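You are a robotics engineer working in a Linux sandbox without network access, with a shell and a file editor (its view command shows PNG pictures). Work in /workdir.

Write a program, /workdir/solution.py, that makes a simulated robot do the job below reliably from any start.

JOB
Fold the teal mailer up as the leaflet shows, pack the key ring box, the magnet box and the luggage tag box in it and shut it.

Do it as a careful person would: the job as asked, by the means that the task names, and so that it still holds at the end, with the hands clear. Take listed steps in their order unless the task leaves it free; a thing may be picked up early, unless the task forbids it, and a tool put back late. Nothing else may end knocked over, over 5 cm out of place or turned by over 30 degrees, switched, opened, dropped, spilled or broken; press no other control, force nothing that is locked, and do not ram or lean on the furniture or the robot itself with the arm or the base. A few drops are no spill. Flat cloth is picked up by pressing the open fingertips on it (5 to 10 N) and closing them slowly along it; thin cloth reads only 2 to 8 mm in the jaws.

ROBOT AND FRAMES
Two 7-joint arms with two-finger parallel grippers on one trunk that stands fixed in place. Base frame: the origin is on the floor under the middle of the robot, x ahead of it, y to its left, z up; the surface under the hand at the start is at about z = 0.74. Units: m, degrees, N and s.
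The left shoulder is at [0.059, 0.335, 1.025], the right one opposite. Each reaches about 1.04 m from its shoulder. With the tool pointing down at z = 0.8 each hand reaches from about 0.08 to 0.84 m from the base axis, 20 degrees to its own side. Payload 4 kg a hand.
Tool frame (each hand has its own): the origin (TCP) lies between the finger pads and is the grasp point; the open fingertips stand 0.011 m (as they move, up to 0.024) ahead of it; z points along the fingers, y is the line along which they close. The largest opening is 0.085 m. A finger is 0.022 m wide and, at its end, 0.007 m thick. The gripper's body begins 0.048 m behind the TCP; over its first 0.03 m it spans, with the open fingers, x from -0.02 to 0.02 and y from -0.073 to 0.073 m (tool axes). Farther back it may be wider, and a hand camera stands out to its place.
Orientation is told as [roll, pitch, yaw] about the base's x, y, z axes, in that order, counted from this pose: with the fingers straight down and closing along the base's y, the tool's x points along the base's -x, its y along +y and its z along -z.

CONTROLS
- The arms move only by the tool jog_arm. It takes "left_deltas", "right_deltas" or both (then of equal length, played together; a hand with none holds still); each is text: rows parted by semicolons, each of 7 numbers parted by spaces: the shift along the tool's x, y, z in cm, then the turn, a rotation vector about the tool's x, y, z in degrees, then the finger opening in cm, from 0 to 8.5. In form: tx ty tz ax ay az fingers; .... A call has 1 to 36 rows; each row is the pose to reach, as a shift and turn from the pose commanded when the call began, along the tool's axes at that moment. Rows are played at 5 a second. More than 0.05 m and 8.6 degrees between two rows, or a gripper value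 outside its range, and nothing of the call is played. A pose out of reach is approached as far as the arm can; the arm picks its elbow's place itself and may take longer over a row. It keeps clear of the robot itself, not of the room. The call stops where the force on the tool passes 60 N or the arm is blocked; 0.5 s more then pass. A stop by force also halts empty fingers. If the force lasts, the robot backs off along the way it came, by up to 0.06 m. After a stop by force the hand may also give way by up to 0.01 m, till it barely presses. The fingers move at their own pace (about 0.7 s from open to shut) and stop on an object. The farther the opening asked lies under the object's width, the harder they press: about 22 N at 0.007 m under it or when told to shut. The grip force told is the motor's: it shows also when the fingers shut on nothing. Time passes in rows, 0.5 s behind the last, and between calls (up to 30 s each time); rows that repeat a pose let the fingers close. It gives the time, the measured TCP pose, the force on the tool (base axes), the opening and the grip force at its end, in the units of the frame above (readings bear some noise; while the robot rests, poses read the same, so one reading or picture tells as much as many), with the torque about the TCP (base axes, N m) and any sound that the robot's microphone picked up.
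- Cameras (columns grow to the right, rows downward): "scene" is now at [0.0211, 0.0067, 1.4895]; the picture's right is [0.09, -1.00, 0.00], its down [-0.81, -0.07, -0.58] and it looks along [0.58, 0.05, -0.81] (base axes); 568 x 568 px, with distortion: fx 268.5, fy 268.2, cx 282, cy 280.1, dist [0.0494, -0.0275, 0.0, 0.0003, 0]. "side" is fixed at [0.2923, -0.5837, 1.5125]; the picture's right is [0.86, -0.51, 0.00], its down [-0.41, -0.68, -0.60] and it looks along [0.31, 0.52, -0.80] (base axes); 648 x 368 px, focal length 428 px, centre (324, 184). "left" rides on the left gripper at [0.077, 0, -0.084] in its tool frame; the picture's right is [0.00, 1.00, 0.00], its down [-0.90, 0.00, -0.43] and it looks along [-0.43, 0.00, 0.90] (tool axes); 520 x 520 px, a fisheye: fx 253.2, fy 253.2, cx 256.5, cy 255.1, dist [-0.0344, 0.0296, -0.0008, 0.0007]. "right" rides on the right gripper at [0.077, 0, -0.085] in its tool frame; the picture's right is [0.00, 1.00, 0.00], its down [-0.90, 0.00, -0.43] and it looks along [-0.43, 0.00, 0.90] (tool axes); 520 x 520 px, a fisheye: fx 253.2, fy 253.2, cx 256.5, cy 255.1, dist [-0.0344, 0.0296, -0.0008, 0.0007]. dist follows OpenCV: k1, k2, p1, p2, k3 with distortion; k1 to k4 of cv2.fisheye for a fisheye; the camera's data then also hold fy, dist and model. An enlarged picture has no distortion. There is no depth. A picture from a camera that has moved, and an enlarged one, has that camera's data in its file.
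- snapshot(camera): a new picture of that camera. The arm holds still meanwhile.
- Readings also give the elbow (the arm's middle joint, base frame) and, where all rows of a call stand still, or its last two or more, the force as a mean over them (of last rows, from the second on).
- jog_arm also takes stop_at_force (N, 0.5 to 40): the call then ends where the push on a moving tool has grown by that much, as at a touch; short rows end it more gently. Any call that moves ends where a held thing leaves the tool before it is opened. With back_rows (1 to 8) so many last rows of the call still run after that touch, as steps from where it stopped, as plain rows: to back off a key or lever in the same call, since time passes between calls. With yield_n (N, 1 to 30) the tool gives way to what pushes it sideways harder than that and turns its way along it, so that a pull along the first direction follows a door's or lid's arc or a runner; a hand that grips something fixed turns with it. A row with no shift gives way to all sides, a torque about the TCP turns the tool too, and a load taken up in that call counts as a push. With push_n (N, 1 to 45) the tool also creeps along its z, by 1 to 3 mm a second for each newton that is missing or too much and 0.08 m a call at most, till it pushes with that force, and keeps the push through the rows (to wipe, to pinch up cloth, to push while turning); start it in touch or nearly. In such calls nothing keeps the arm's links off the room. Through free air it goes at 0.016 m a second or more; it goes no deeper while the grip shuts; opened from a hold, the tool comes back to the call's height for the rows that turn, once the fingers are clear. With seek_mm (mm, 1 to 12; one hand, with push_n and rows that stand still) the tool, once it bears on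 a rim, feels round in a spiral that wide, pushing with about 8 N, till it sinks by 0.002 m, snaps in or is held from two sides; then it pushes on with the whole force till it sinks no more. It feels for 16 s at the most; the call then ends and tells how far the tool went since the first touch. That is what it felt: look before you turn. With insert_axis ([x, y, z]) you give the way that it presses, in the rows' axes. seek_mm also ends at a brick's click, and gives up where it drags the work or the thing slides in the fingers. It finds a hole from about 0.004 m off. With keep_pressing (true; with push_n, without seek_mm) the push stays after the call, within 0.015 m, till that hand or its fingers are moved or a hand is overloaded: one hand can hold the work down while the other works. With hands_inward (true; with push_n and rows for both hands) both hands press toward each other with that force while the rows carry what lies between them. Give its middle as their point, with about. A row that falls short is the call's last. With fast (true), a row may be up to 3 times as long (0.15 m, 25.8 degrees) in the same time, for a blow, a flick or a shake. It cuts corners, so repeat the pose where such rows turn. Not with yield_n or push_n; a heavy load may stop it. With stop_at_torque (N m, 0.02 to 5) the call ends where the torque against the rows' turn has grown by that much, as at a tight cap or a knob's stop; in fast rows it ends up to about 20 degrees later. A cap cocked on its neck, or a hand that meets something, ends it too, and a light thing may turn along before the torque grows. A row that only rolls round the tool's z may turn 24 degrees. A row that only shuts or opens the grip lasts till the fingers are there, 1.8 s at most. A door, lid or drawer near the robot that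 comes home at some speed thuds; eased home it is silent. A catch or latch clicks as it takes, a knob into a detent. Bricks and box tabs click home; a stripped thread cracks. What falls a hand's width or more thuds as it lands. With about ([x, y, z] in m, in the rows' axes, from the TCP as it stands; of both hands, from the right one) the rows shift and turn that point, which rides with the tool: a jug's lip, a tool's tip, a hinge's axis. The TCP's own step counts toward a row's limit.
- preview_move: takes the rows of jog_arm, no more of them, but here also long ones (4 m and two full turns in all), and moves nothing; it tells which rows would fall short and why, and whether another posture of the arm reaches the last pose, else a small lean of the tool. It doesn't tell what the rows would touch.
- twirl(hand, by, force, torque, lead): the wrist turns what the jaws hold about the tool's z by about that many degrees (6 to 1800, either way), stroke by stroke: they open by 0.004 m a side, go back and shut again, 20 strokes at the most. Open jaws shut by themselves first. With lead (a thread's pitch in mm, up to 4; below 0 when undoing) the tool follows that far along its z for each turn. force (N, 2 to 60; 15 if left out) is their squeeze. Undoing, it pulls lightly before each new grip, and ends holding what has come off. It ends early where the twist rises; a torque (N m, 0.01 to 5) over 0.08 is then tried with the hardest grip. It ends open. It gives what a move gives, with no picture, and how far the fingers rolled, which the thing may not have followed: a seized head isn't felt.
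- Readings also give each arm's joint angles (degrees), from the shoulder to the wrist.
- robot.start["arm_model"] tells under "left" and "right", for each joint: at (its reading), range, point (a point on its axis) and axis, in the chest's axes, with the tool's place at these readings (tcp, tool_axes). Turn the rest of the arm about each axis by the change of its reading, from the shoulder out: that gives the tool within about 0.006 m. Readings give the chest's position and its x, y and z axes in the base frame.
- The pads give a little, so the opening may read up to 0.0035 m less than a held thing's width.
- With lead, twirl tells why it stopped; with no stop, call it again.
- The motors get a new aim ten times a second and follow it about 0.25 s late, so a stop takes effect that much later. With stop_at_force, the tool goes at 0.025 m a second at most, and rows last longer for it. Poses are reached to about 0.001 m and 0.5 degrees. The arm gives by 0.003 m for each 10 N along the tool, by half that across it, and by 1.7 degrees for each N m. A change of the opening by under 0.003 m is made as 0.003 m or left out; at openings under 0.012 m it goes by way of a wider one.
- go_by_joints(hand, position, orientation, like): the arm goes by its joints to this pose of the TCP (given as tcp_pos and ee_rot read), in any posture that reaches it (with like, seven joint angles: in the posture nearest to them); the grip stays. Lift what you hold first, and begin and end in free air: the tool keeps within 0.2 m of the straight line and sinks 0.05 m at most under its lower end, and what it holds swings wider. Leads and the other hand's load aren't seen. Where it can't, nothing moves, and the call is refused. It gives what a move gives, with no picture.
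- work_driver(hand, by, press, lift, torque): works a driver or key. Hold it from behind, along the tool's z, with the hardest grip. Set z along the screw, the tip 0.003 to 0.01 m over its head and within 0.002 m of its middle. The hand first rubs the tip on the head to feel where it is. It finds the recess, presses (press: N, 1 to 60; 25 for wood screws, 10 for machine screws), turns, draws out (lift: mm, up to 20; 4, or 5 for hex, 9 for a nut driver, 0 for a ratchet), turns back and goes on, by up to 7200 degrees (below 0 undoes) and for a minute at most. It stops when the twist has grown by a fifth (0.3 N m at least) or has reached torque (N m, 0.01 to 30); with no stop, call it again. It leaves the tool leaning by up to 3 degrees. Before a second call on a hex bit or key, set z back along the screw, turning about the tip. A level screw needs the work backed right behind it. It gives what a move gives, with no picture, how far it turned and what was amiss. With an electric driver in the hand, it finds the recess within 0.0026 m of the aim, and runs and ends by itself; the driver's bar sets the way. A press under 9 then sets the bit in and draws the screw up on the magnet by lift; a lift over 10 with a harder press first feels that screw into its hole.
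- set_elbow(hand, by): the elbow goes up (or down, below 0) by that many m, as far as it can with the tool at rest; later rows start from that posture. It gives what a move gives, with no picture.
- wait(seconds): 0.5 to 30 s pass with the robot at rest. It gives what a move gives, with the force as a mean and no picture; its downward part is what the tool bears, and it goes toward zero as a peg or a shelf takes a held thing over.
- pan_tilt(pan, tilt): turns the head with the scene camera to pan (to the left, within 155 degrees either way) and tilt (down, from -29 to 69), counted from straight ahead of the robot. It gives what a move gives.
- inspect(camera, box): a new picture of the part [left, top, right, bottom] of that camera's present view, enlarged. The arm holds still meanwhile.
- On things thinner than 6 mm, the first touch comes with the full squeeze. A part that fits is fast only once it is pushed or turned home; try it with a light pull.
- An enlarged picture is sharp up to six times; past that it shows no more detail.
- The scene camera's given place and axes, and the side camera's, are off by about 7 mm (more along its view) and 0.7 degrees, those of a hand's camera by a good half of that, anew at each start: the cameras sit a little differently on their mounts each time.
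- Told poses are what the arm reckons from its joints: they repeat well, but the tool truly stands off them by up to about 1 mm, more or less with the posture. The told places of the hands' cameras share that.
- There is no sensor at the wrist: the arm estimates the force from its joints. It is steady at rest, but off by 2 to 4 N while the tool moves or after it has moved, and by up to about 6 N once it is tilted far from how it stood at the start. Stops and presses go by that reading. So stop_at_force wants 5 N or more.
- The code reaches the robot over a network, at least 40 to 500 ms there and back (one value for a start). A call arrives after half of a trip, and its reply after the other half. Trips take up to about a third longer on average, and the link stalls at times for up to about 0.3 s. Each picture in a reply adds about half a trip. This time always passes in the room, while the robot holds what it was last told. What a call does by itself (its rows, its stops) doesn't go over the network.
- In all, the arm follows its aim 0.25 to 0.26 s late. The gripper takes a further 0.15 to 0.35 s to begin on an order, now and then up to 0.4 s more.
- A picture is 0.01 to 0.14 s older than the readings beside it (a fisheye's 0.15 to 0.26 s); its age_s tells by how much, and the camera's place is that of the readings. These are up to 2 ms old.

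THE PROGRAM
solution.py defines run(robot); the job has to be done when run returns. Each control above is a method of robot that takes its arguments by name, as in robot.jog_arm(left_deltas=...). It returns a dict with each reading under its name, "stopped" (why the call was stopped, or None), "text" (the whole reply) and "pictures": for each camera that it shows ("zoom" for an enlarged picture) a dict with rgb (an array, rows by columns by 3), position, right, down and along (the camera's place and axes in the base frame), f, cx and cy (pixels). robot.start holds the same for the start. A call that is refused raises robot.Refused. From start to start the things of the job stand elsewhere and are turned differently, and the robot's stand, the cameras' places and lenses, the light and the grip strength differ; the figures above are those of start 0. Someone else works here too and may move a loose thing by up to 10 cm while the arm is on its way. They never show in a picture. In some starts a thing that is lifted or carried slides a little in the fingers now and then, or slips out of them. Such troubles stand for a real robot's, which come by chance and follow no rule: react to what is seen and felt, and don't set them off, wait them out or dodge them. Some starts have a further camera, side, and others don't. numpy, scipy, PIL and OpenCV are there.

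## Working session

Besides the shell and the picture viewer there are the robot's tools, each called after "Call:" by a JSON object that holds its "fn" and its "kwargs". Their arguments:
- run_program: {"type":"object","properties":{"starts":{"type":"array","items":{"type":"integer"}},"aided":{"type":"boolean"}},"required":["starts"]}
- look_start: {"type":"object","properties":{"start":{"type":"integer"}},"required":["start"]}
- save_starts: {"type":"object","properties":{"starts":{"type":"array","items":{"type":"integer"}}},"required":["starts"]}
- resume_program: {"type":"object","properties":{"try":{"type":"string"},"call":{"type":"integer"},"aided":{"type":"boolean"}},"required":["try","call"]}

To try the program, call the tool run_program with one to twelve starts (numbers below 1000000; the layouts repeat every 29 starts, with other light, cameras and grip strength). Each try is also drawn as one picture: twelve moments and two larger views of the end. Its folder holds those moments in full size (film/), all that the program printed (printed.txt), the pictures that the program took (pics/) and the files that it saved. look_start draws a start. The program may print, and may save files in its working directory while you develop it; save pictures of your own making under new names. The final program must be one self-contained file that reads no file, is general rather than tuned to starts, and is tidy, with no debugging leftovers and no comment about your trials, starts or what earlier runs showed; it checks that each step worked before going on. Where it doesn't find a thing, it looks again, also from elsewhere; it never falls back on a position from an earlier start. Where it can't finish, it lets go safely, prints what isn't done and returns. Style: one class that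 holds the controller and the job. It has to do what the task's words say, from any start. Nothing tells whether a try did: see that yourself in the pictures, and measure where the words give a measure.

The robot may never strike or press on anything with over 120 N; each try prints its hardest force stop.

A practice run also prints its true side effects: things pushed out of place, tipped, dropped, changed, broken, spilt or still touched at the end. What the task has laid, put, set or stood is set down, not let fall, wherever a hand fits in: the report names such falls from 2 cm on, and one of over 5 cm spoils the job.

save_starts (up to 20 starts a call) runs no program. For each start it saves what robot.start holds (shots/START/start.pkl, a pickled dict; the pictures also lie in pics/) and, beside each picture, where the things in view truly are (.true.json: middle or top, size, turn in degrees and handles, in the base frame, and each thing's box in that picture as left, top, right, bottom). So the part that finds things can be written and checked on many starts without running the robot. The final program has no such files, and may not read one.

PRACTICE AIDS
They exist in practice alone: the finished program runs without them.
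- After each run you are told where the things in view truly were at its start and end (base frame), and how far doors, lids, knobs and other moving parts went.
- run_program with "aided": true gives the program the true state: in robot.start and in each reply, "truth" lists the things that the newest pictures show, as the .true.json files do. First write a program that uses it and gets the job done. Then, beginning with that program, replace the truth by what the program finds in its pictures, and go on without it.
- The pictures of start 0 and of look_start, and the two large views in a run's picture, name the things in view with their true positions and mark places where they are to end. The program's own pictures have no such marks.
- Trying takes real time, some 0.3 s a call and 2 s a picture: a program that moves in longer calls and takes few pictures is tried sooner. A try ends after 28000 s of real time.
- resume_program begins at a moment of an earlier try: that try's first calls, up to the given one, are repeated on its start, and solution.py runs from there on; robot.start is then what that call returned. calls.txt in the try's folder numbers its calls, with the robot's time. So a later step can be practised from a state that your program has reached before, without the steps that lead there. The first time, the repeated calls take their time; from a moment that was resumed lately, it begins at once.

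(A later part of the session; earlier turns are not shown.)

```bash
cd /workdir; ls -R runs/002_start4; head -c 2500 runs/002_start4/printed.txt; cat runs/002_start4/calls.txt
```

```text
runs/002_start4:
calls.txt
film
film.png
pics
printed.txt
solution.py

runs/002_start4/film:
00_0s.png
01_0s.png
02_0s.png
03_0s.png
04_0s.png
05_0s.png
06_1s.png
07_1s.png
08_1s.png
09_1s.png
10_1s.png
11_1s.png

runs/002_start4/pics:
000_left.json
000_left.png
000_right.json
000_right.png
000_scene.json
000_scene.png
000_side.json
000_side.png
001_zoom.json
001_zoom.png
002_zoom.json
002_zoom.png
003_zoom.json
003_zoom.png
004_zoom.json
004_zoom.png
005_zoom.json
005_zoom.png
006_zoom.json
006_zoom.png
['Refused', 'start']
4.22 times; it has an f, cx and cy of its own
{'position': array([2.980e-02, 8.000e-04, 1.501e+00]), 'right': array([ 0.0095, -1.    ,  0.    ]), 'down': array([-0.7233, -0.0068, -0.6906]), 'along': array([ 0.6905,  0.0066, -0.7233]), 'f': 1191.0, 'cx': 219.0, 'cy': 650.1, 'age_s': 0.093, 'rgb': (568, 568, 3)}
[{'name': 'teal mailer', 'centre': [0.449, -0.073, 0.741], 'size': [0.196, 0.103, 0.003], 'yaw': -96.0, 'tilt': 0, 'foot_top_z': [0.74, 0.743]}, {'name': 'key ring box', 'centre': [0.404, 0.285, 0.748], 'size': [0.05, 0.08, 0.016], 'yaw': 177.0, 'tilt': 0, 'foot_top_z': [0.74, 0.756]}, {'name': 'teal mailer inside', 'top': [0.453, -0.073, 0.743], 'size': [0.152, 0.076], 'yaw': -96.0}, {'name': 'magnet box', 'centre': [0.52, -0.327, 0.748], 'size': [0.055, 0.08, 0.016], 'yaw': 158.0, 'tilt': 0, 'foot_top_z': [0.74, 0.756]}, {'name': 'luggage tag box', 'centre': [0.622, 0.2, 0.748], 'size': [0.052, 0.084, 0.016], 'yaw': -163.0, 'tilt': 0, 'foot_top_z': [0.74, 0.756]}, {'name': 'teal mailer left inner wall', 'centre': [0.47, 0.125, 0.741], 'handles': [[0.472, 0.148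, 0.741]], 'moves': 'turns', 'axis': [0.99, -0.1, 0.0], 'pivot': [0.467, 0.094, 0.741], 'now': -0.0, 'shut_open': [90.0, 0.0]}, {'name': 'teal mailer right inner wall', 'centre': [0.429, -0.271, 0.741], 'handles': [[0.426, -0.294, 0.741]], 'moves': 'turns', 'axis': [-0.99, 0.1, 0.0], 'pivot': [0.432, -0.24, 0.741], 'now': -0.0, 'shut_open': [90.0, 0.0]}, {'name': 'teal mailer right wall top', 'centre': [0.432, -0.237, 0.741], 'moves': 'turns', 'axis': [-0.99, 0.1, 0.0], 'pivot': [0.433, -0.233, 0.741], 'now': -0.0, 'shut_open': [90.0, 0.0]}, {'name': 'teal mailer right outer wall', 'centre': [0.436, -0.202, 0.741], 'moves': 'turns', 'axis': [-0.99, 0.1, 0.0], 'pivot': [0.439, -0.171, 0.741], 'now': -0.0, 'shut_open': [90.0, 0.0]}, {'name': 'teal mailer right back ear', 'centre': [0.518, -0.198, 0.741], 'handles': [[0.513, -0.215, 0.741]], 'moves': 'turns', 'axis': [-0.99, 0.1, 0.0], 'pivot': [0.523, -0.176, 0.741], 'now': 0.0, 'shut_open': [90.0, 0.0]}, {'name': 'teal mailer left wall top', 'centre': [0.466, 0.091, 0.741], 'moves': 'turns', 'axis': [0.99, -0.1, 0.0], 'pivot': [0.466, 0.088, 0.741], 'now': -0.0, 'shut_open': [90.0, 0.0]}, {'name': 'teal mailer right lid wing', 'centre': [0.601, -0.199, 0.741], 'handles': [[0.609, -0.223, 0.741]], 'moves': 'turns', 'axis': [-0.99, 0.1, 0.0], 'pivot': [0.602, -0.176, 0.741], 'now': 0.0, 'shut_open': [90.0, 0.0]}, {'name': 'te1 0.1 s inspect
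2 0.3 s inspect
3 0.6 s inspect
4 0.8 s inspect
5 1.0 s inspect
6 1.2 s inspect
```

View /workdir/runs/002_start4/film.png

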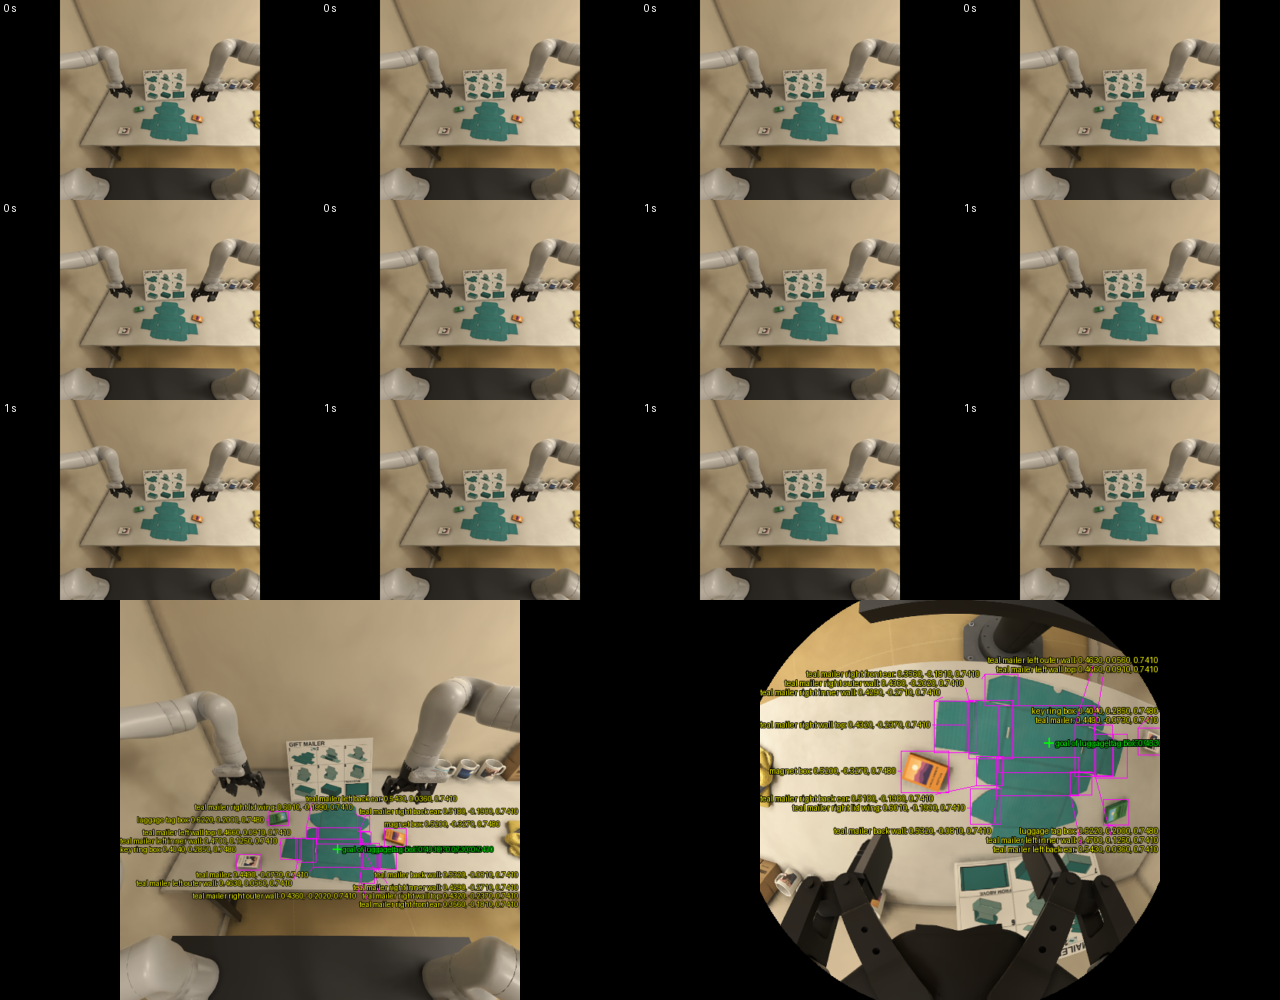

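View /workdir/runs/002_start4/pics/001_zoom.png

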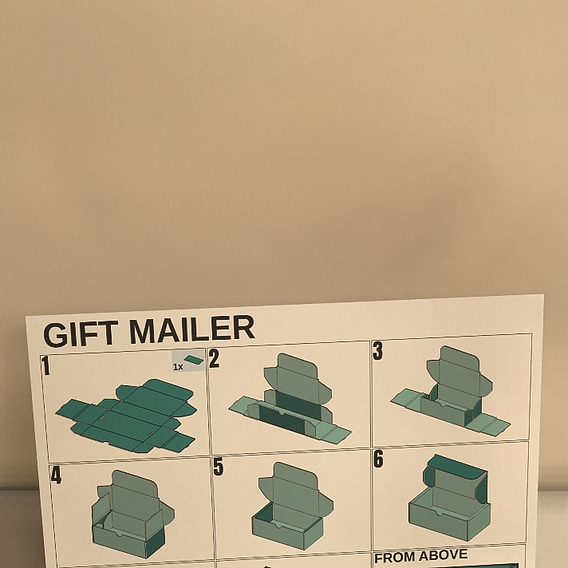

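View /workdir/runs/002_start4/pics/006_zoom.png

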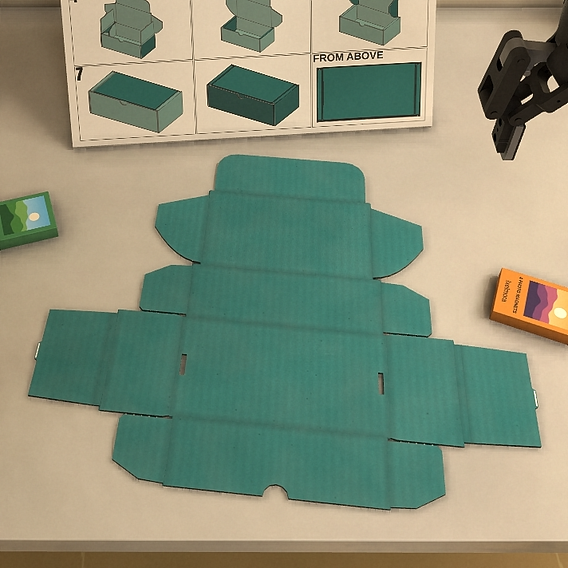

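```bash
cd /workdir; cat > solution.py <<'E'
import numpy as np
def run(robot):
    for j in range(3):
        for i in range(3):
            x=238+i*39; y=205+j*26
            r=robot.inspect(camera='scene', box=[x,y-6,x+44,y+38])
    r=robot.inspect(camera='right', box=[210,110,330,230])
    r=robot.inspect(camera='right', box=[260,80,400,220])
    r=robot.inspect(camera='right', box=[260,180,400,320])
    r=robot.inspect(camera='right', box=[220,140,260,180])
    r=robot.inspect(camera='scene', box=[222,335,262,375])
    r=robot.inspect(camera='scene', box=[365,345,405,385])
E
```

```text
(no output)
```

Call:
{"fn": "run_program", "kwargs": {"starts": [4]}}

```text
start 4: the program ran to its end; ended at 3 s after 15 calls; force stops 0; side effects: none; picture: runs/003_start4/film.png
truly, at the start (base frame, m): teal mailer middle [0.449, -0.073, 0.741], turned -96.0 degrees; key ring box middle [0.404, 0.285, 0.748], turned 177.0 degrees; teal mailer inside top [0.453, -0.073, 0.743], turned -96.0 degrees; magnet box middle [0.52, -0.327, 0.748], turned 158.0 degrees; luggage tag box middle [0.622, 0.2, 0.748], turned -163.0 degrees; teal mailer left inner wall middle [0.47, 0.125, 0.741], turned to -0.0 degrees (shut 90.0, open 0.0); teal mailer right inner wall middle [0.429, -0.271, 0.741], turned to -0.0 degrees (shut 90.0, open 0.0); teal mailer right wall top middle [0.432, -0.237, 0.741], turned to -0.0 degrees (shut 90.0, open 0.0); teal mailer right outer wall middle [0.436, -0.202, 0.741], turned to -0.0 degrees (shut 90.0, open 0.0); teal mailer right back ear middle [0.518, -0.198, 0.741], turned to 0.0 degrees (shut 90.0, open 0.0); teal mailer left wall top middle [0.466, 0.091, 0.741], turned to -0.0 degrees (shut 90.0, open 0.0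); teal mailer right lid wing middle [0.601, -0.199, 0.741], turned to 0.0 degrees (shut 90.0, open 0.0); teal mailer right front ear middle [0.356, -0.181, 0.741], turned to -0.0 degrees (shut 90.0, open 0.0); teal mailer left back ear middle [0.543, 0.036, 0.741], turned to 0.0 degrees (shut 90.0, open 0.0); teal mailer left outer wall middle [0.463, 0.056, 0.741], turned to -0.0 degrees (shut 90.0, open 0.0); teal mailer back wall middle [0.532, -0.081, 0.741], turned to -0.0 degrees (shut 90.0, open 0.0)
truly, at the end (base frame, m): teal mailer middle [0.449, -0.073, 0.741], turned -96.0 degrees; key ring box middle [0.404, 0.285, 0.748], turned 177.0 degrees; teal mailer inside top [0.453, -0.073, 0.743], turned -96.0 degrees; magnet box middle [0.52, -0.327, 0.748], turned 158.0 degrees; luggage tag box middle [0.622, 0.2, 0.748], turned -163.0 degrees; teal mailer left inner wall middle [0.47, 0.125, 0.741], turned to -0.0 degrees (shut 90.0, open 0.0); teal mailer right inner wall middle [0.429, -0.271, 0.741], turned to -0.0 degrees (shut 90.0, open 0.0); teal mailer right wall top middle [0.432, -0.237, 0.741], turned to -0.0 degrees (shut 90.0, open 0.0); teal mailer right outer wall middle [0.436, -0.202, 0.741], turned to -0.0 degrees (shut 90.0, open 0.0); teal mailer right back ear middle [0.518, -0.198, 0.741], turned to 0.0 degrees (shut 90.0, open 0.0); teal mailer left wall top middle [0.466, 0.091, 0.741], turned to -0.0 degrees (shut 90.0, open 0.0); teal mailer right lid wing middle [0.601, -0.199, 0.741], turned to 0.0 degrees (shut 90.0, open 0.0); teal mailer right front ear middle [0.356, -0.181, 0.741], turned to -0.0 degrees (shut 90.0, open 0.0); teal mailer left back ear middle [0.543, 0.036, 0.741], turned to 0.0 degrees (shut 90.0, open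 0.0); teal mailer left outer wall middle [0.463, 0.056, 0.741], turned to -0.0 degrees (shut 90.0, open 0.0); teal mailer back wall middle [0.532, -0.081, 0.741], turned to -0.0 degrees (shut 90.0, open 0.0)
truly, parts that move: teal mailer left inner wall turns from 90 (shut) to 0 (open) degrees: -0 at the start, -0 to -0 on the way, -0 at the end; teal mailer right inner wall turns from 90 (shut) to 0 (open) degrees: -0 at the start, -0 to -0 on the way, -0 at the end; teal mailer right wall top turns from 90 (shut) to 0 (open) degrees: -0 at the start, -0 to -0 on the way, -0 at the end; teal mailer right outer wall turns from 90 (shut) to 0 (open) degrees: -0 at the start, -0 to -0 on the way, -0 at the end; teal mailer right back ear turns from 90 (shut) to 0 (open) degrees: 0 at the start, 0 to 0 on the way, 0 at the end; teal mailer left wall top turns from 90 (shut) to 0 (open) degrees: -0 at the start, -0 to -0 on the way, -0 at the end; teal mailer right lid wing turns from 90 (shut) to 0 (open) degrees: 0 at the start, 0 to 0 on the way, 0 at the end; teal mailer right front ear turns from 90 (shut) to 0 (open) degrees: -0 at the start, -0 to -0 on the way, -0 at the end
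```

```bash
cd /workdir; cat > mont.py <<'E'
import sys
from PIL import Image, ImageDraw
def mont(files,out,cols=3,size=560):
    rows=(len(files)+cols-1)//cols
    W=Image.new('RGB',(cols*size,rows*size))
    for i,f in enumerate(files):
        im=Image.open(f).convert('RGB'); im.thumbnail((size,size)) if max(im.size)>size else None
        if max(im.size)<size:
            s=size/max(im.size); im=im.resize((int(im.size[0]*s),int(im.size[1]*s)),Image.LANCZOS)
        ImageDraw.Draw(im).text((3,3),f.split('/')[-1],fill=(255,255,0))
        W.paste(im,((i%cols)*size,(i//cols)*size))
    W.save(out)
if __name__=='__main__':
    mont(sys.argv[3:],'m.png',int(sys.argv[1]),int(sys.argv[2]))
E
D=$(ls -d runs/* | tail -1); python3 mont.py 3 560 $D/pics/00[1-9]_zoom.png; cp m.png m1.png;  python3 mont.py 3 560 $D/pics/01?_zoom.png
```

```text
(no output)
```

View /workdir/m1.png

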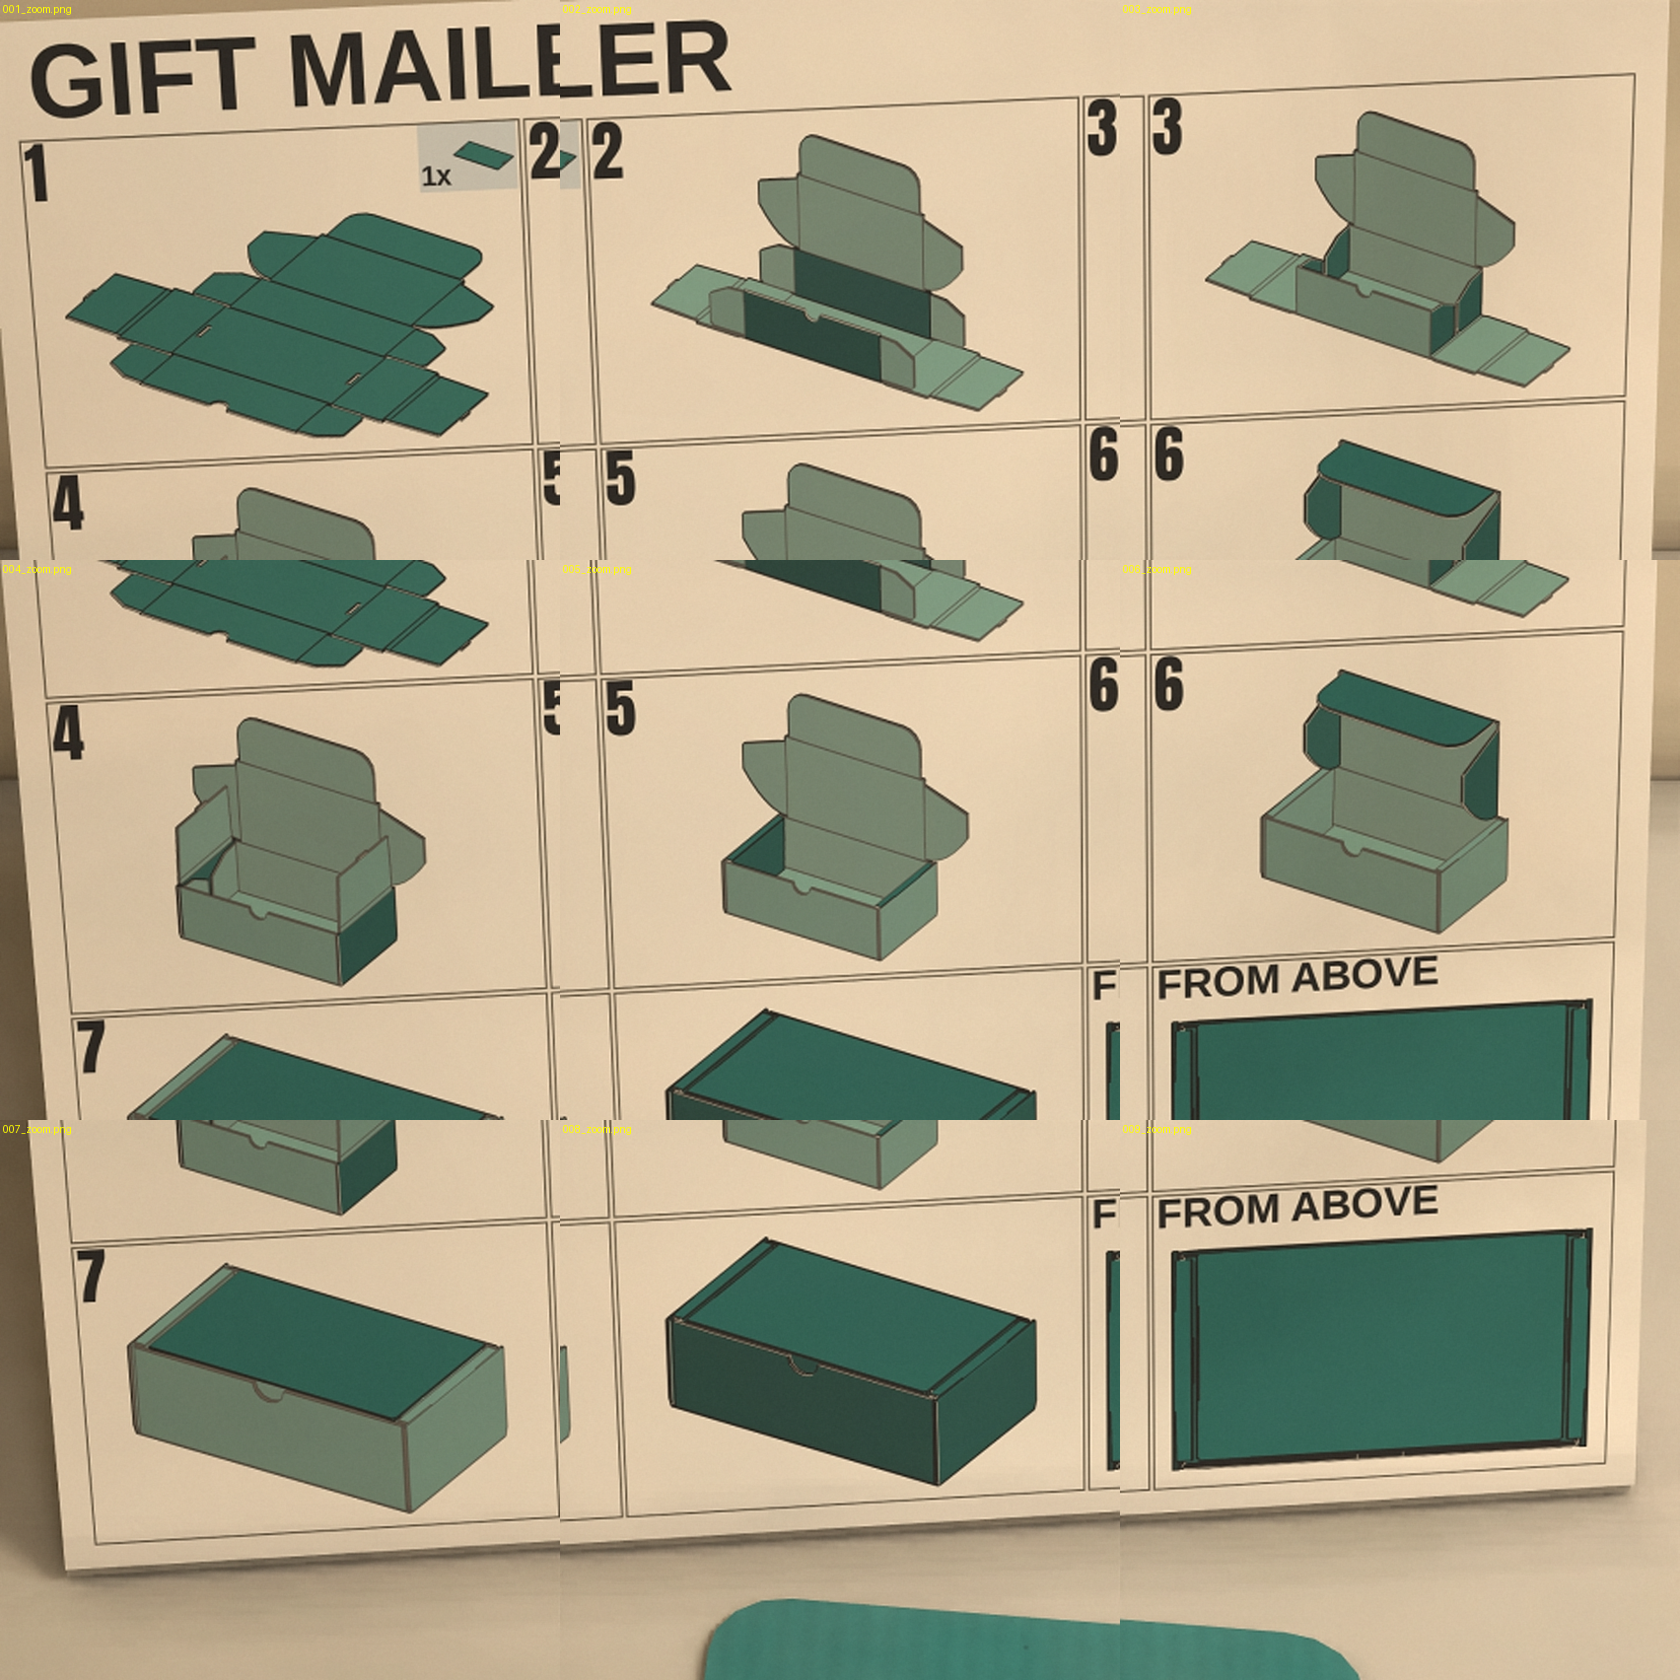

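View /workdir/m.png

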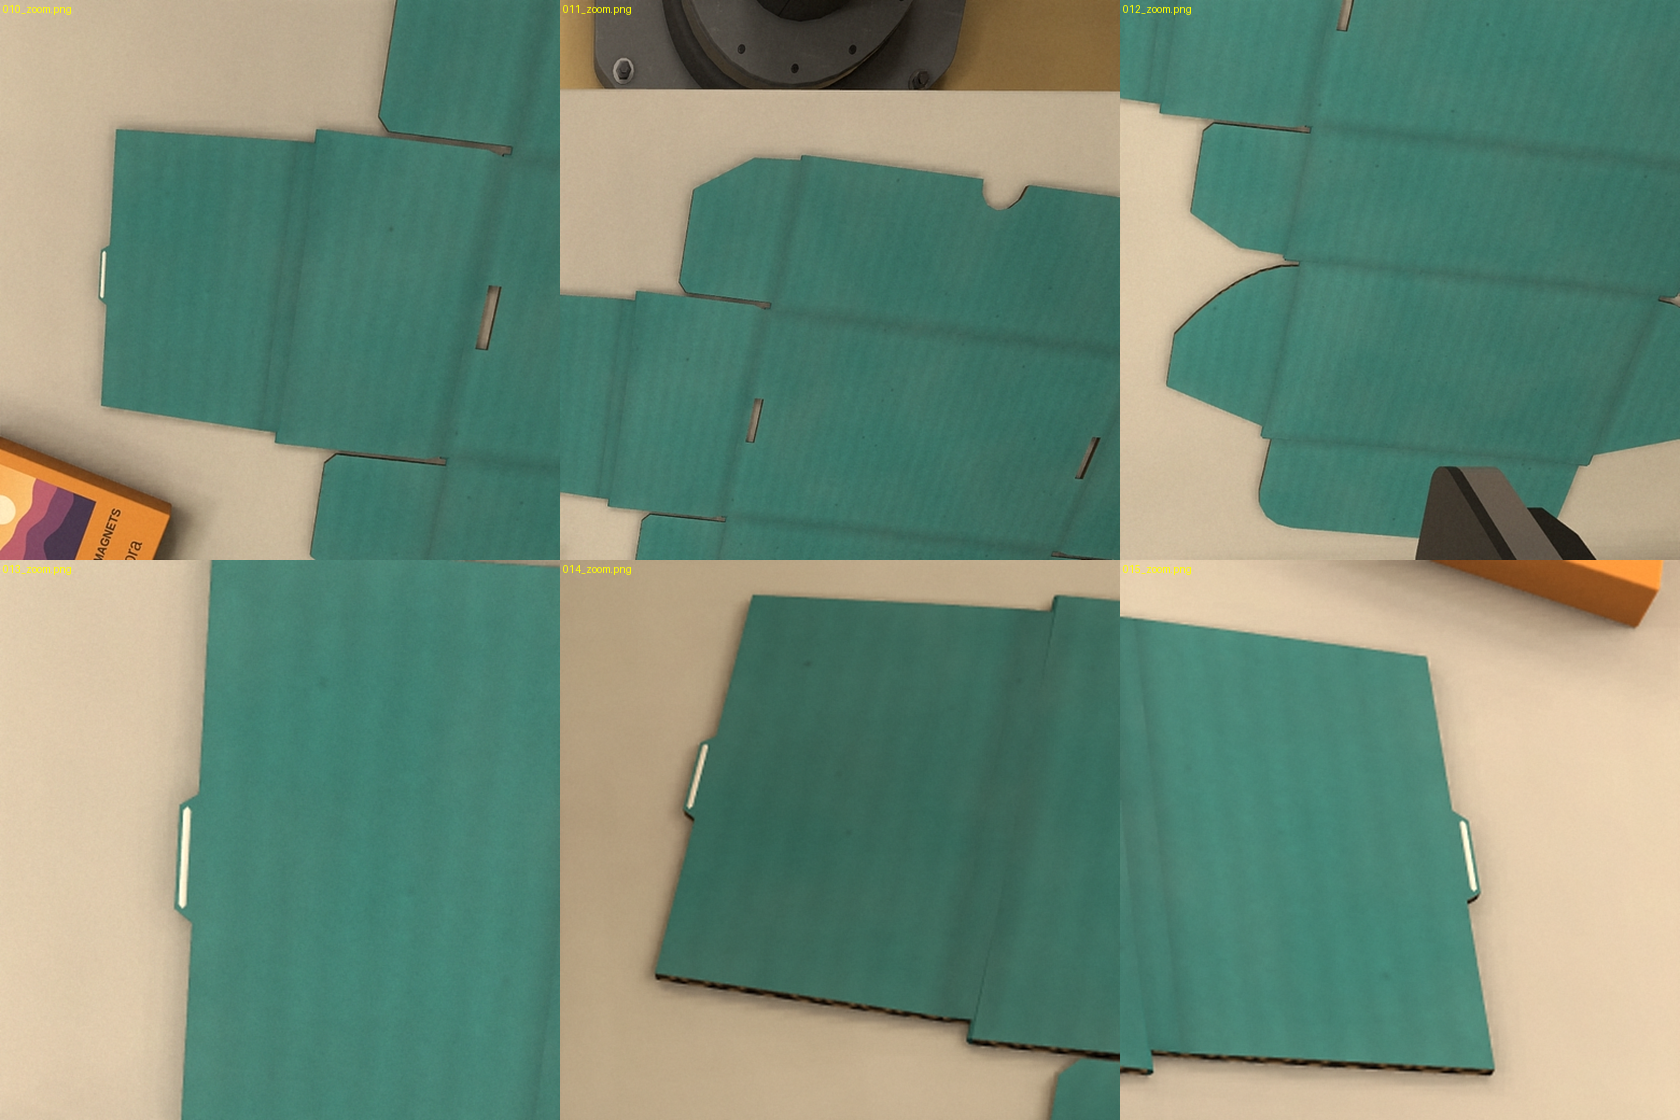

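```bash
cd /workdir; python3 - <<'E'
import json,glob,numpy as np,collections
acc=collections.defaultdict(list)
for i in range(20):
    T={}
    for f in glob.glob(f'shots/{i}/pics/*.true.json'):
        for t in json.load(open(f))['things']: T[t['name']]=t
    m=T['teal mailer']; c=np.array(m['centre'])
    # refine yaw from pairs
    ys=[]
    for a in ['outer wall','back ear','lid wing','front ear','inner wall','wall top']:
        if 'teal mailer left '+a in T and 'teal mailer right '+a in T:
            d=np.array(T['teal mailer right '+a]['centre'])-T['teal mailer left '+a]['centre']; ys.append(d[0]+1j*d[1])
    y=np.angle(np.sum(ys)) if ys else np.radians(m['yaw'])
    R=np.array([[np.cos(y),-np.sin(y),0],[np.sin(y),np.cos(y),0],[0,0,1]])
    for n,t in T.items():
        if 'mailer' not in n: continue
        for k in ['centre','pivot','top']:
            if k in t: acc[n,k].append(R.T@(np.array(t[k])-c))
        if 'handles' in t: acc[n,'h'].append(R.T@(np.array(t['handles'][0])-c))
for k in sorted(acc): print(k,len(acc[k]),np.round(np.mean(acc[k],0)*1000,1))
E
python3 -c "import mujoco" ; python3 -c "import matplotlib"; python3 -c "import numba"; which gcc g++ cc; python3 -c "import cv2,scipy,numpy;print(cv2.__version__,scipy.__version__,numpy.__version__)"
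```

```text
('teal mailer', 'centre') 20 [0. 0. 0.]
('teal mailer back wall', 'centre') 19 [ 0.2 83.1  0. ]
('teal mailer back wall', 'pivot') 19 [-0.1 51.5  0. ]
('teal mailer front wall', 'centre') 12 [  0.1 -83.2   0. ]
('teal mailer front wall', 'pivot') 12 [  0.1 -51.5   0. ]
('teal mailer inside', 'top') 20 [-0.  4.  2.]
('teal mailer left back ear', 'centre') 11 [-117.7   81.5    0. ]
('teal mailer left back ear', 'h') 11 [-134.5   77.9    0. ]
('teal mailer left back ear', 'pivot') 11 [-94.8  83.9   0. ]
('teal mailer left front ear', 'centre') 11 [-117.7  -81.7    0. ]
('teal mailer left front ear', 'h') 11 [-134.6  -77.8    0. ]
('teal mailer left front ear', 'pivot') 11 [-95.  -83.9   0. ]
('teal mailer left inner wall', 'centre') 13 [-198.9    0.2    0. ]
('teal mailer left inner wall', 'h') 13 [-2.221e+02  1.000e-01  0.000e+00]
('teal mailer left inner wall', 'pivot') 13 [-168.   -0.    0.]
('teal mailer left lid wing', 'centre') 10 [-110.1  164.4    0. ]
('teal mailer left lid wing', 'h') 10 [-132.9  174.1    0. ]
('teal mailer left lid wing', 'pivot') 10 [-87. 163.   0.]
('teal mailer left outer wall', 'centre') 15 [-130.   -0.    0.]
('teal mailer left outer wall', 'pivot') 15 [-98.3  -0.1   0. ]
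('teal mailer left wall top', 'centre') 14 [-164.9   -0.     0. ]
('teal mailer left wall top', 'pivot') 14 [-1.613e+02 -1.000e-01  0.000e+00]
('teal mailer lid', 'centre') 13 [1.000e-01 1.646e+02 0.000e+00]
('teal mailer lid', 'pivot') 13 [ -0.  114.5   0. ]
('teal mailer right back ear', 'centre') 18 [117.6  81.5   0. ]
('teal mailer right back ear', 'h') 18 [134.4  77.8   0. ]
('teal mailer right back ear', 'pivot') 18 [94.8 83.8  0. ]
('teal mailer right front ear', 'centre') 11 [117.6 -81.6   0. ]
('teal mailer right front ear', 'h') 11 [134.4 -77.7   0. ]
('teal mailer right front ear', 'pivot') 11 [ 95.2 -83.8   0. ]
('teal mailer right inner wall', 'centre') 13 [1.989e+02 1.000e-01 0.000e+00]
('teal mailer right inner wall', 'h') 13 [ 2.222e+02 -1.000e-01 -1.000e-01]
('teal mailer right inner wall', 'pivot') 13 [168.2   0.    0. ]
('teal mailer right lid wing', 'centre') 15 [110.  164.3   0. ]
('teal mailer right lid wing', 'h') 15 [132.9 174.2   0. ]
('teal mailer right lid wing', 'pivot') 15 [ 86.8 162.7   0. ]
('teal mailer right outer wall', 'centre') 17 [130.1  -0.    0. ]
('teal mailer right outer wall', 'pivot') 17 [98.3  0.   0. ]
('teal mailer right wall top', 'centre') 15 [1.649e+02 1.000e-01 0.000e+00]
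('teal mailer right wall top', 'pivot') 15 [161.3  -0.    0. ]
('teal mailer tuck flap', 'centre') 13 [ 0.000e+00  2.423e+02 -1.000e-01]
('teal mailer tuck flap', 'h') 13 [-1.000e-01  2.623e+02 -1.000e-01]
('teal mailer tuck flap', 'pivot') 13 [1.000e-01 2.143e+02 0.000e+00]
4.12.0 1.16.1 2.3.5Traceback (most recent call last):
  File "<string>", line 1, in <module>
    import matplotlib
ModuleNotFoundError: No module named 'matplotlib'
Traceback (most recent call last):
  File "<string>", line 1, in <module>
    import numba
ModuleNotFoundError: No module named 'numba'
which: no gcc in (/usr/local/sbin:/usr/local/bin:/usr/sbin:/usr/bin:/sbin:/bin)
which: no g++ in (/usr/local/sbin:/usr/local/bin:/usr/sbin:/usr/bin:/sbin:/bin)
which: no cc in (/usr/local/sbin:/usr/local/bin:/usr/sbin:/usr/bin:/sbin:/bin)
```

```bash
cd /workdir; mkdir -p dev; cat > dev/cam.py <<'E'
import numpy as np, json, cv2
from PIL import Image
def load(p):
    c=json.load(open(p.replace('.png','.json'))); c['rgb']=np.array(Image.open(p).convert('RGB')); return c
def project(c,P):
    P=np.asarray(P,float); d=P-np.array(c['position'])
    x=d@np.array(c['right']); y=d@np.array(c['down']); z=d@np.array(c['along'])
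    k=c.get('dist')
    if c.get('model')=='fisheye':
        r=np.hypot(x,y)+1e-12; th=np.arctan2(r,z); t2=th*th
        s=th*(1+k[0]*t2+k[1]*t2**2+k[2]*t2**3+k[3]*t2**4)/r; a=x*s;b=y*s
    else:
        a=x/z;b=y/z
        if k is not None:
            r2=a*a+b*b; s=1+k[0]*r2+k[1]*r2**2+k[4]*r2**3
            a,b=a*s+2*k[2]*a*b+k[3]*(r2+2*a*a), b*s+k[2]*(r2+2*b*b)+2*k[3]*a*b
    return np.stack([c['cx']+c['f']*a,c['cy']+c.get('fy',c['f'])*b],-1)
def ortho(c,o,yaw,xr,yr,z,res):
    xs=np.arange(xr[0],xr[1],res); ys=np.arange(yr[1],yr[0],-res)
    X,Y=np.meshgrid(xs,ys); cs,sn=np.cos(yaw),np.sin(yaw)
    P=np.stack([o[0]+cs*X-sn*Y,o[1]+sn*X+cs*Y,np.full_like(X,z)],-1)
    uv=project(c,P).astype(np.float32)
    return cv2.remap(c['rgb'],uv[...,0],uv[...,1],cv2.INTER_CUBIC)
E
python3 - <<'E'
import sys; sys.path.insert(0,'/workdir/dev')
from cam import *
c=load('/workdir/runs/002_start4/pics/006_zoom.png')
res=0.0003
im=ortho(c,[0.449,-0.073],np.radians(-96),(-0.25,0.25),(-0.14,0.29),0.743,res)
for x in range(-240,250,20):
    u=int((x/1000+0.25)/res); cv2.line(im,(u,0),(u,im.shape[0]),(255,255,0) if x%100==0 else (90,90,90),1); cv2.putText(im,str(x),(u+2,12),0,0.45,(0,0,0))
for y in range(-120,290,20):
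    v=int((0.29-y/1000)/res); cv2.line(im,(0,v),(im.shape[1],v),(255,255,0) if y%100==0 else (90,90,90),1); cv2.putText(im,str(y),(2,v-2),0,0.45,(0,0,0))
Image.fromarray(im).save('/workdir/m.png')
E
```

```text
(no output)
```

View /workdir/m.png

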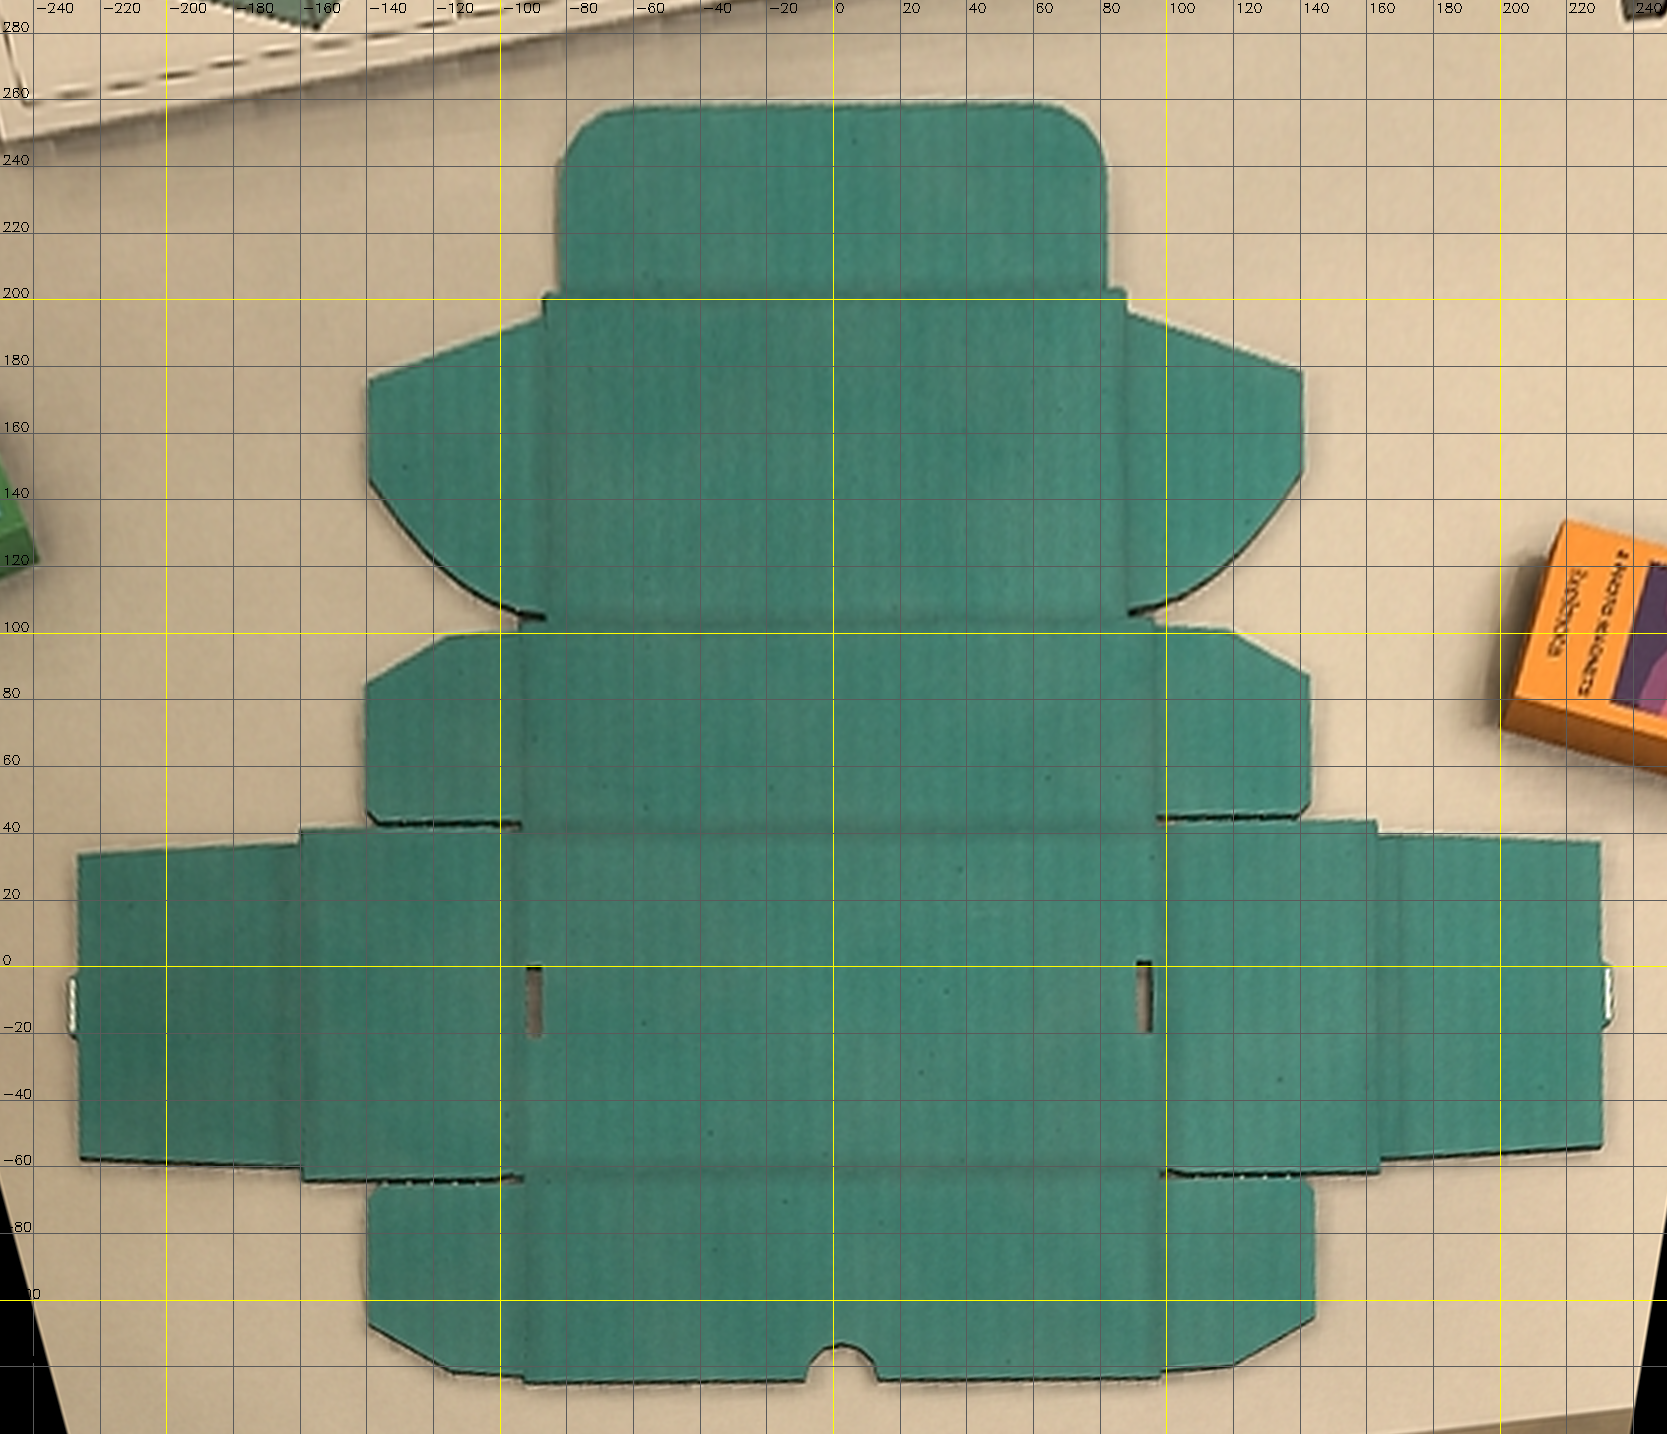

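```bash
cd /workdir; cat > dev/lib.py <<'E'
import numpy as np, cv2, time
from scipy.spatial.transform import Rotation as Rot
R0=np.diag([-1.,1.,-1.])
def rv(axis,deg): 
    a=np.asarray(axis,float); return Rot.from_rotvec(a/np.linalg.norm(a)*np.radians(deg)).as_matrix()
def Rx(d): return rv([1,0,0],d)
def Ry(d): return rv([0,1,0],d)
def Rz(d): return rv([0,0,1],d)
def from_rpy(e): return Rot.from_euler('xyz',e,degrees=True).as_matrix()@R0
def to_rpy(R): return Rot.from_matrix(R@R0.T).as_euler('xyz',degrees=True)
def tiplen(w): return 0.011+np.sqrt(0.0575**2-(w/2-0.0057)**2)-0.044
HANDS=('left','right')
class Ctl:
    def __init__(s,robot):
        s.robot=robot; s.r=robot.start; s.cmd={}; s.T={}
        for h in HANDS: s.sync(h); s.cmd[h][2]=min(0.085,s.r[h+'_opening'])
        s.note(s.r)
    def meas(s,h): return np.array(s.r[h+'_tcp_pos'],float),from_rpy(s.r[h+'_ee_rot'])
    def sync(s,h):
        p,R=s.meas(h); s.cmd[h]=[p,R,s.cmd[h][2] if h in s.cmd else 0.085]
    def note(s,r):
        if 'left_tcp_pos' in r: s.r=r
        for t in r.get('truth',[]) or []: s.T[t['name'].replace('teal mailer ','')]=t
        return r
    def play(s,paths,**kw):
        n=max(len(p) for p in paths.values())
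        paths={h:list(p)+[p[-1]]*(n-len(p)) for h,p in paths.items()}
        for i in range(0,n,36):
            args={}
            for h,path in paths.items():
                p0,Ra,_=s.cmd[h]; rows=[]
                for p,R,w in path[i:i+36]:
                    d=Ra.T@(p-p0)*100; a=np.degrees(Rot.from_matrix(Ra.T@R).as_rotvec())
                    rows.append(' '.join('%.3f'%v for v in [*d,*a,np.clip(w*100,0,8.5)]))
                args[h+'_deltas']=';'.join(rows)
            r=s.note(s.robot.jog_arm(**args,**kw))
            for h,path in paths.items(): s.cmd[h]=list(path[i:i+36][-1])
            if r['stopped'] or 'push_n' in kw:
                if r['stopped']: print('stopped:',r['stopped'])
                for h in paths: s.sync(h)
                return r
        return r
    def line(s,a,b,step=0.04,turn=8):
        rvv=Rot.from_matrix(a[1].T@b[1]).as_rotvec()
        n=max(1,int(np.ceil(np.linalg.norm(b[0]-a[0])/step-1e-6)),int(np.ceil(np.degrees(np.linalg.norm(rvv))/turn-1e-6)))
        return [(a[0]+(b[0]-a[0])*k/n,a[1]@Rot.from_rotvec(rvv*k/n).as_matrix(),b[2]) for k in range(1,n+1)]
    def through(s,h,poses,step=0.04,turn=8):
        out=[]; a=s.cmd[h]
        for b in poses: out+=s.line(a,b,step,turn); a=b
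        return out
    def go(s,step=0.04,turn=8,opts={},**hands):
        return s.play({h:s.through(h,p if isinstance(p,list) else [p],step,turn) for h,p in hands.items()},**opts)
    def frame(s):
        m=s.T['teal mailer']; s.o=np.array([m['centre'][0],m['centre'][1],0.74]); 
        y=np.radians(m['yaw']); ys=[]
        s.M=Rz(np.degrees(y))
    def P(s,x,y,z): return s.o+s.M@np.array([x,y,z])/1000
    def ang(s):
        return ' '.join('%s=%.0f'%(''.join(w[0] for w in k.split()),t['now']) for k,t in sorted(s.T.items()) if 'now' in t)
    def F(s,h): return np.round(s.r[h+'_wrist_force'],1)
E
cat > build.sh <<'E'
#!/bin/bash
cat /workdir/dev/lib.py "$@" > /workdir/solution.py
E
chmod +x build.sh
cat > dev/e1.py <<'E'
def run(robot):
    c=Ctl(robot)
    R=Rz(0)@Ry(0)@R0
    t=time.time()
    r=c.go(left=(np.array([0.45,0.15,0.95]),Rz(-90)@Ry(-90)@R0,0.085),right=(np.array([0.35,-0.35,0.95]),R0,0.085))
    print(time.time()-t,r['text'],list(r['pictures']))
    r=robot.inspect(camera='scene',box=[130,200,330,400])
    r=c.go(left=(np.array([0.45,0.15,0.95]),Rz(-90)@Ry(-90)@R0,0.0))
    r=c.go(left=(np.array([0.45,0.15,0.95]),Rz(-90)@Ry(-90)@R0,0.0))
    r=robot.inspect(camera='scene',box=[130,200,330,400])
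    r=c.go(left=(np.array([0.45,0.15,0.95]),Rz(-90)@Ry(-90)@Rz(-90)@R0,0.0))
    print(r['text'])
    r=robot.inspect(camera='scene',box=[130,200,330,400])
E
./build.sh dev/e1.py
```

```text
(no output)
```

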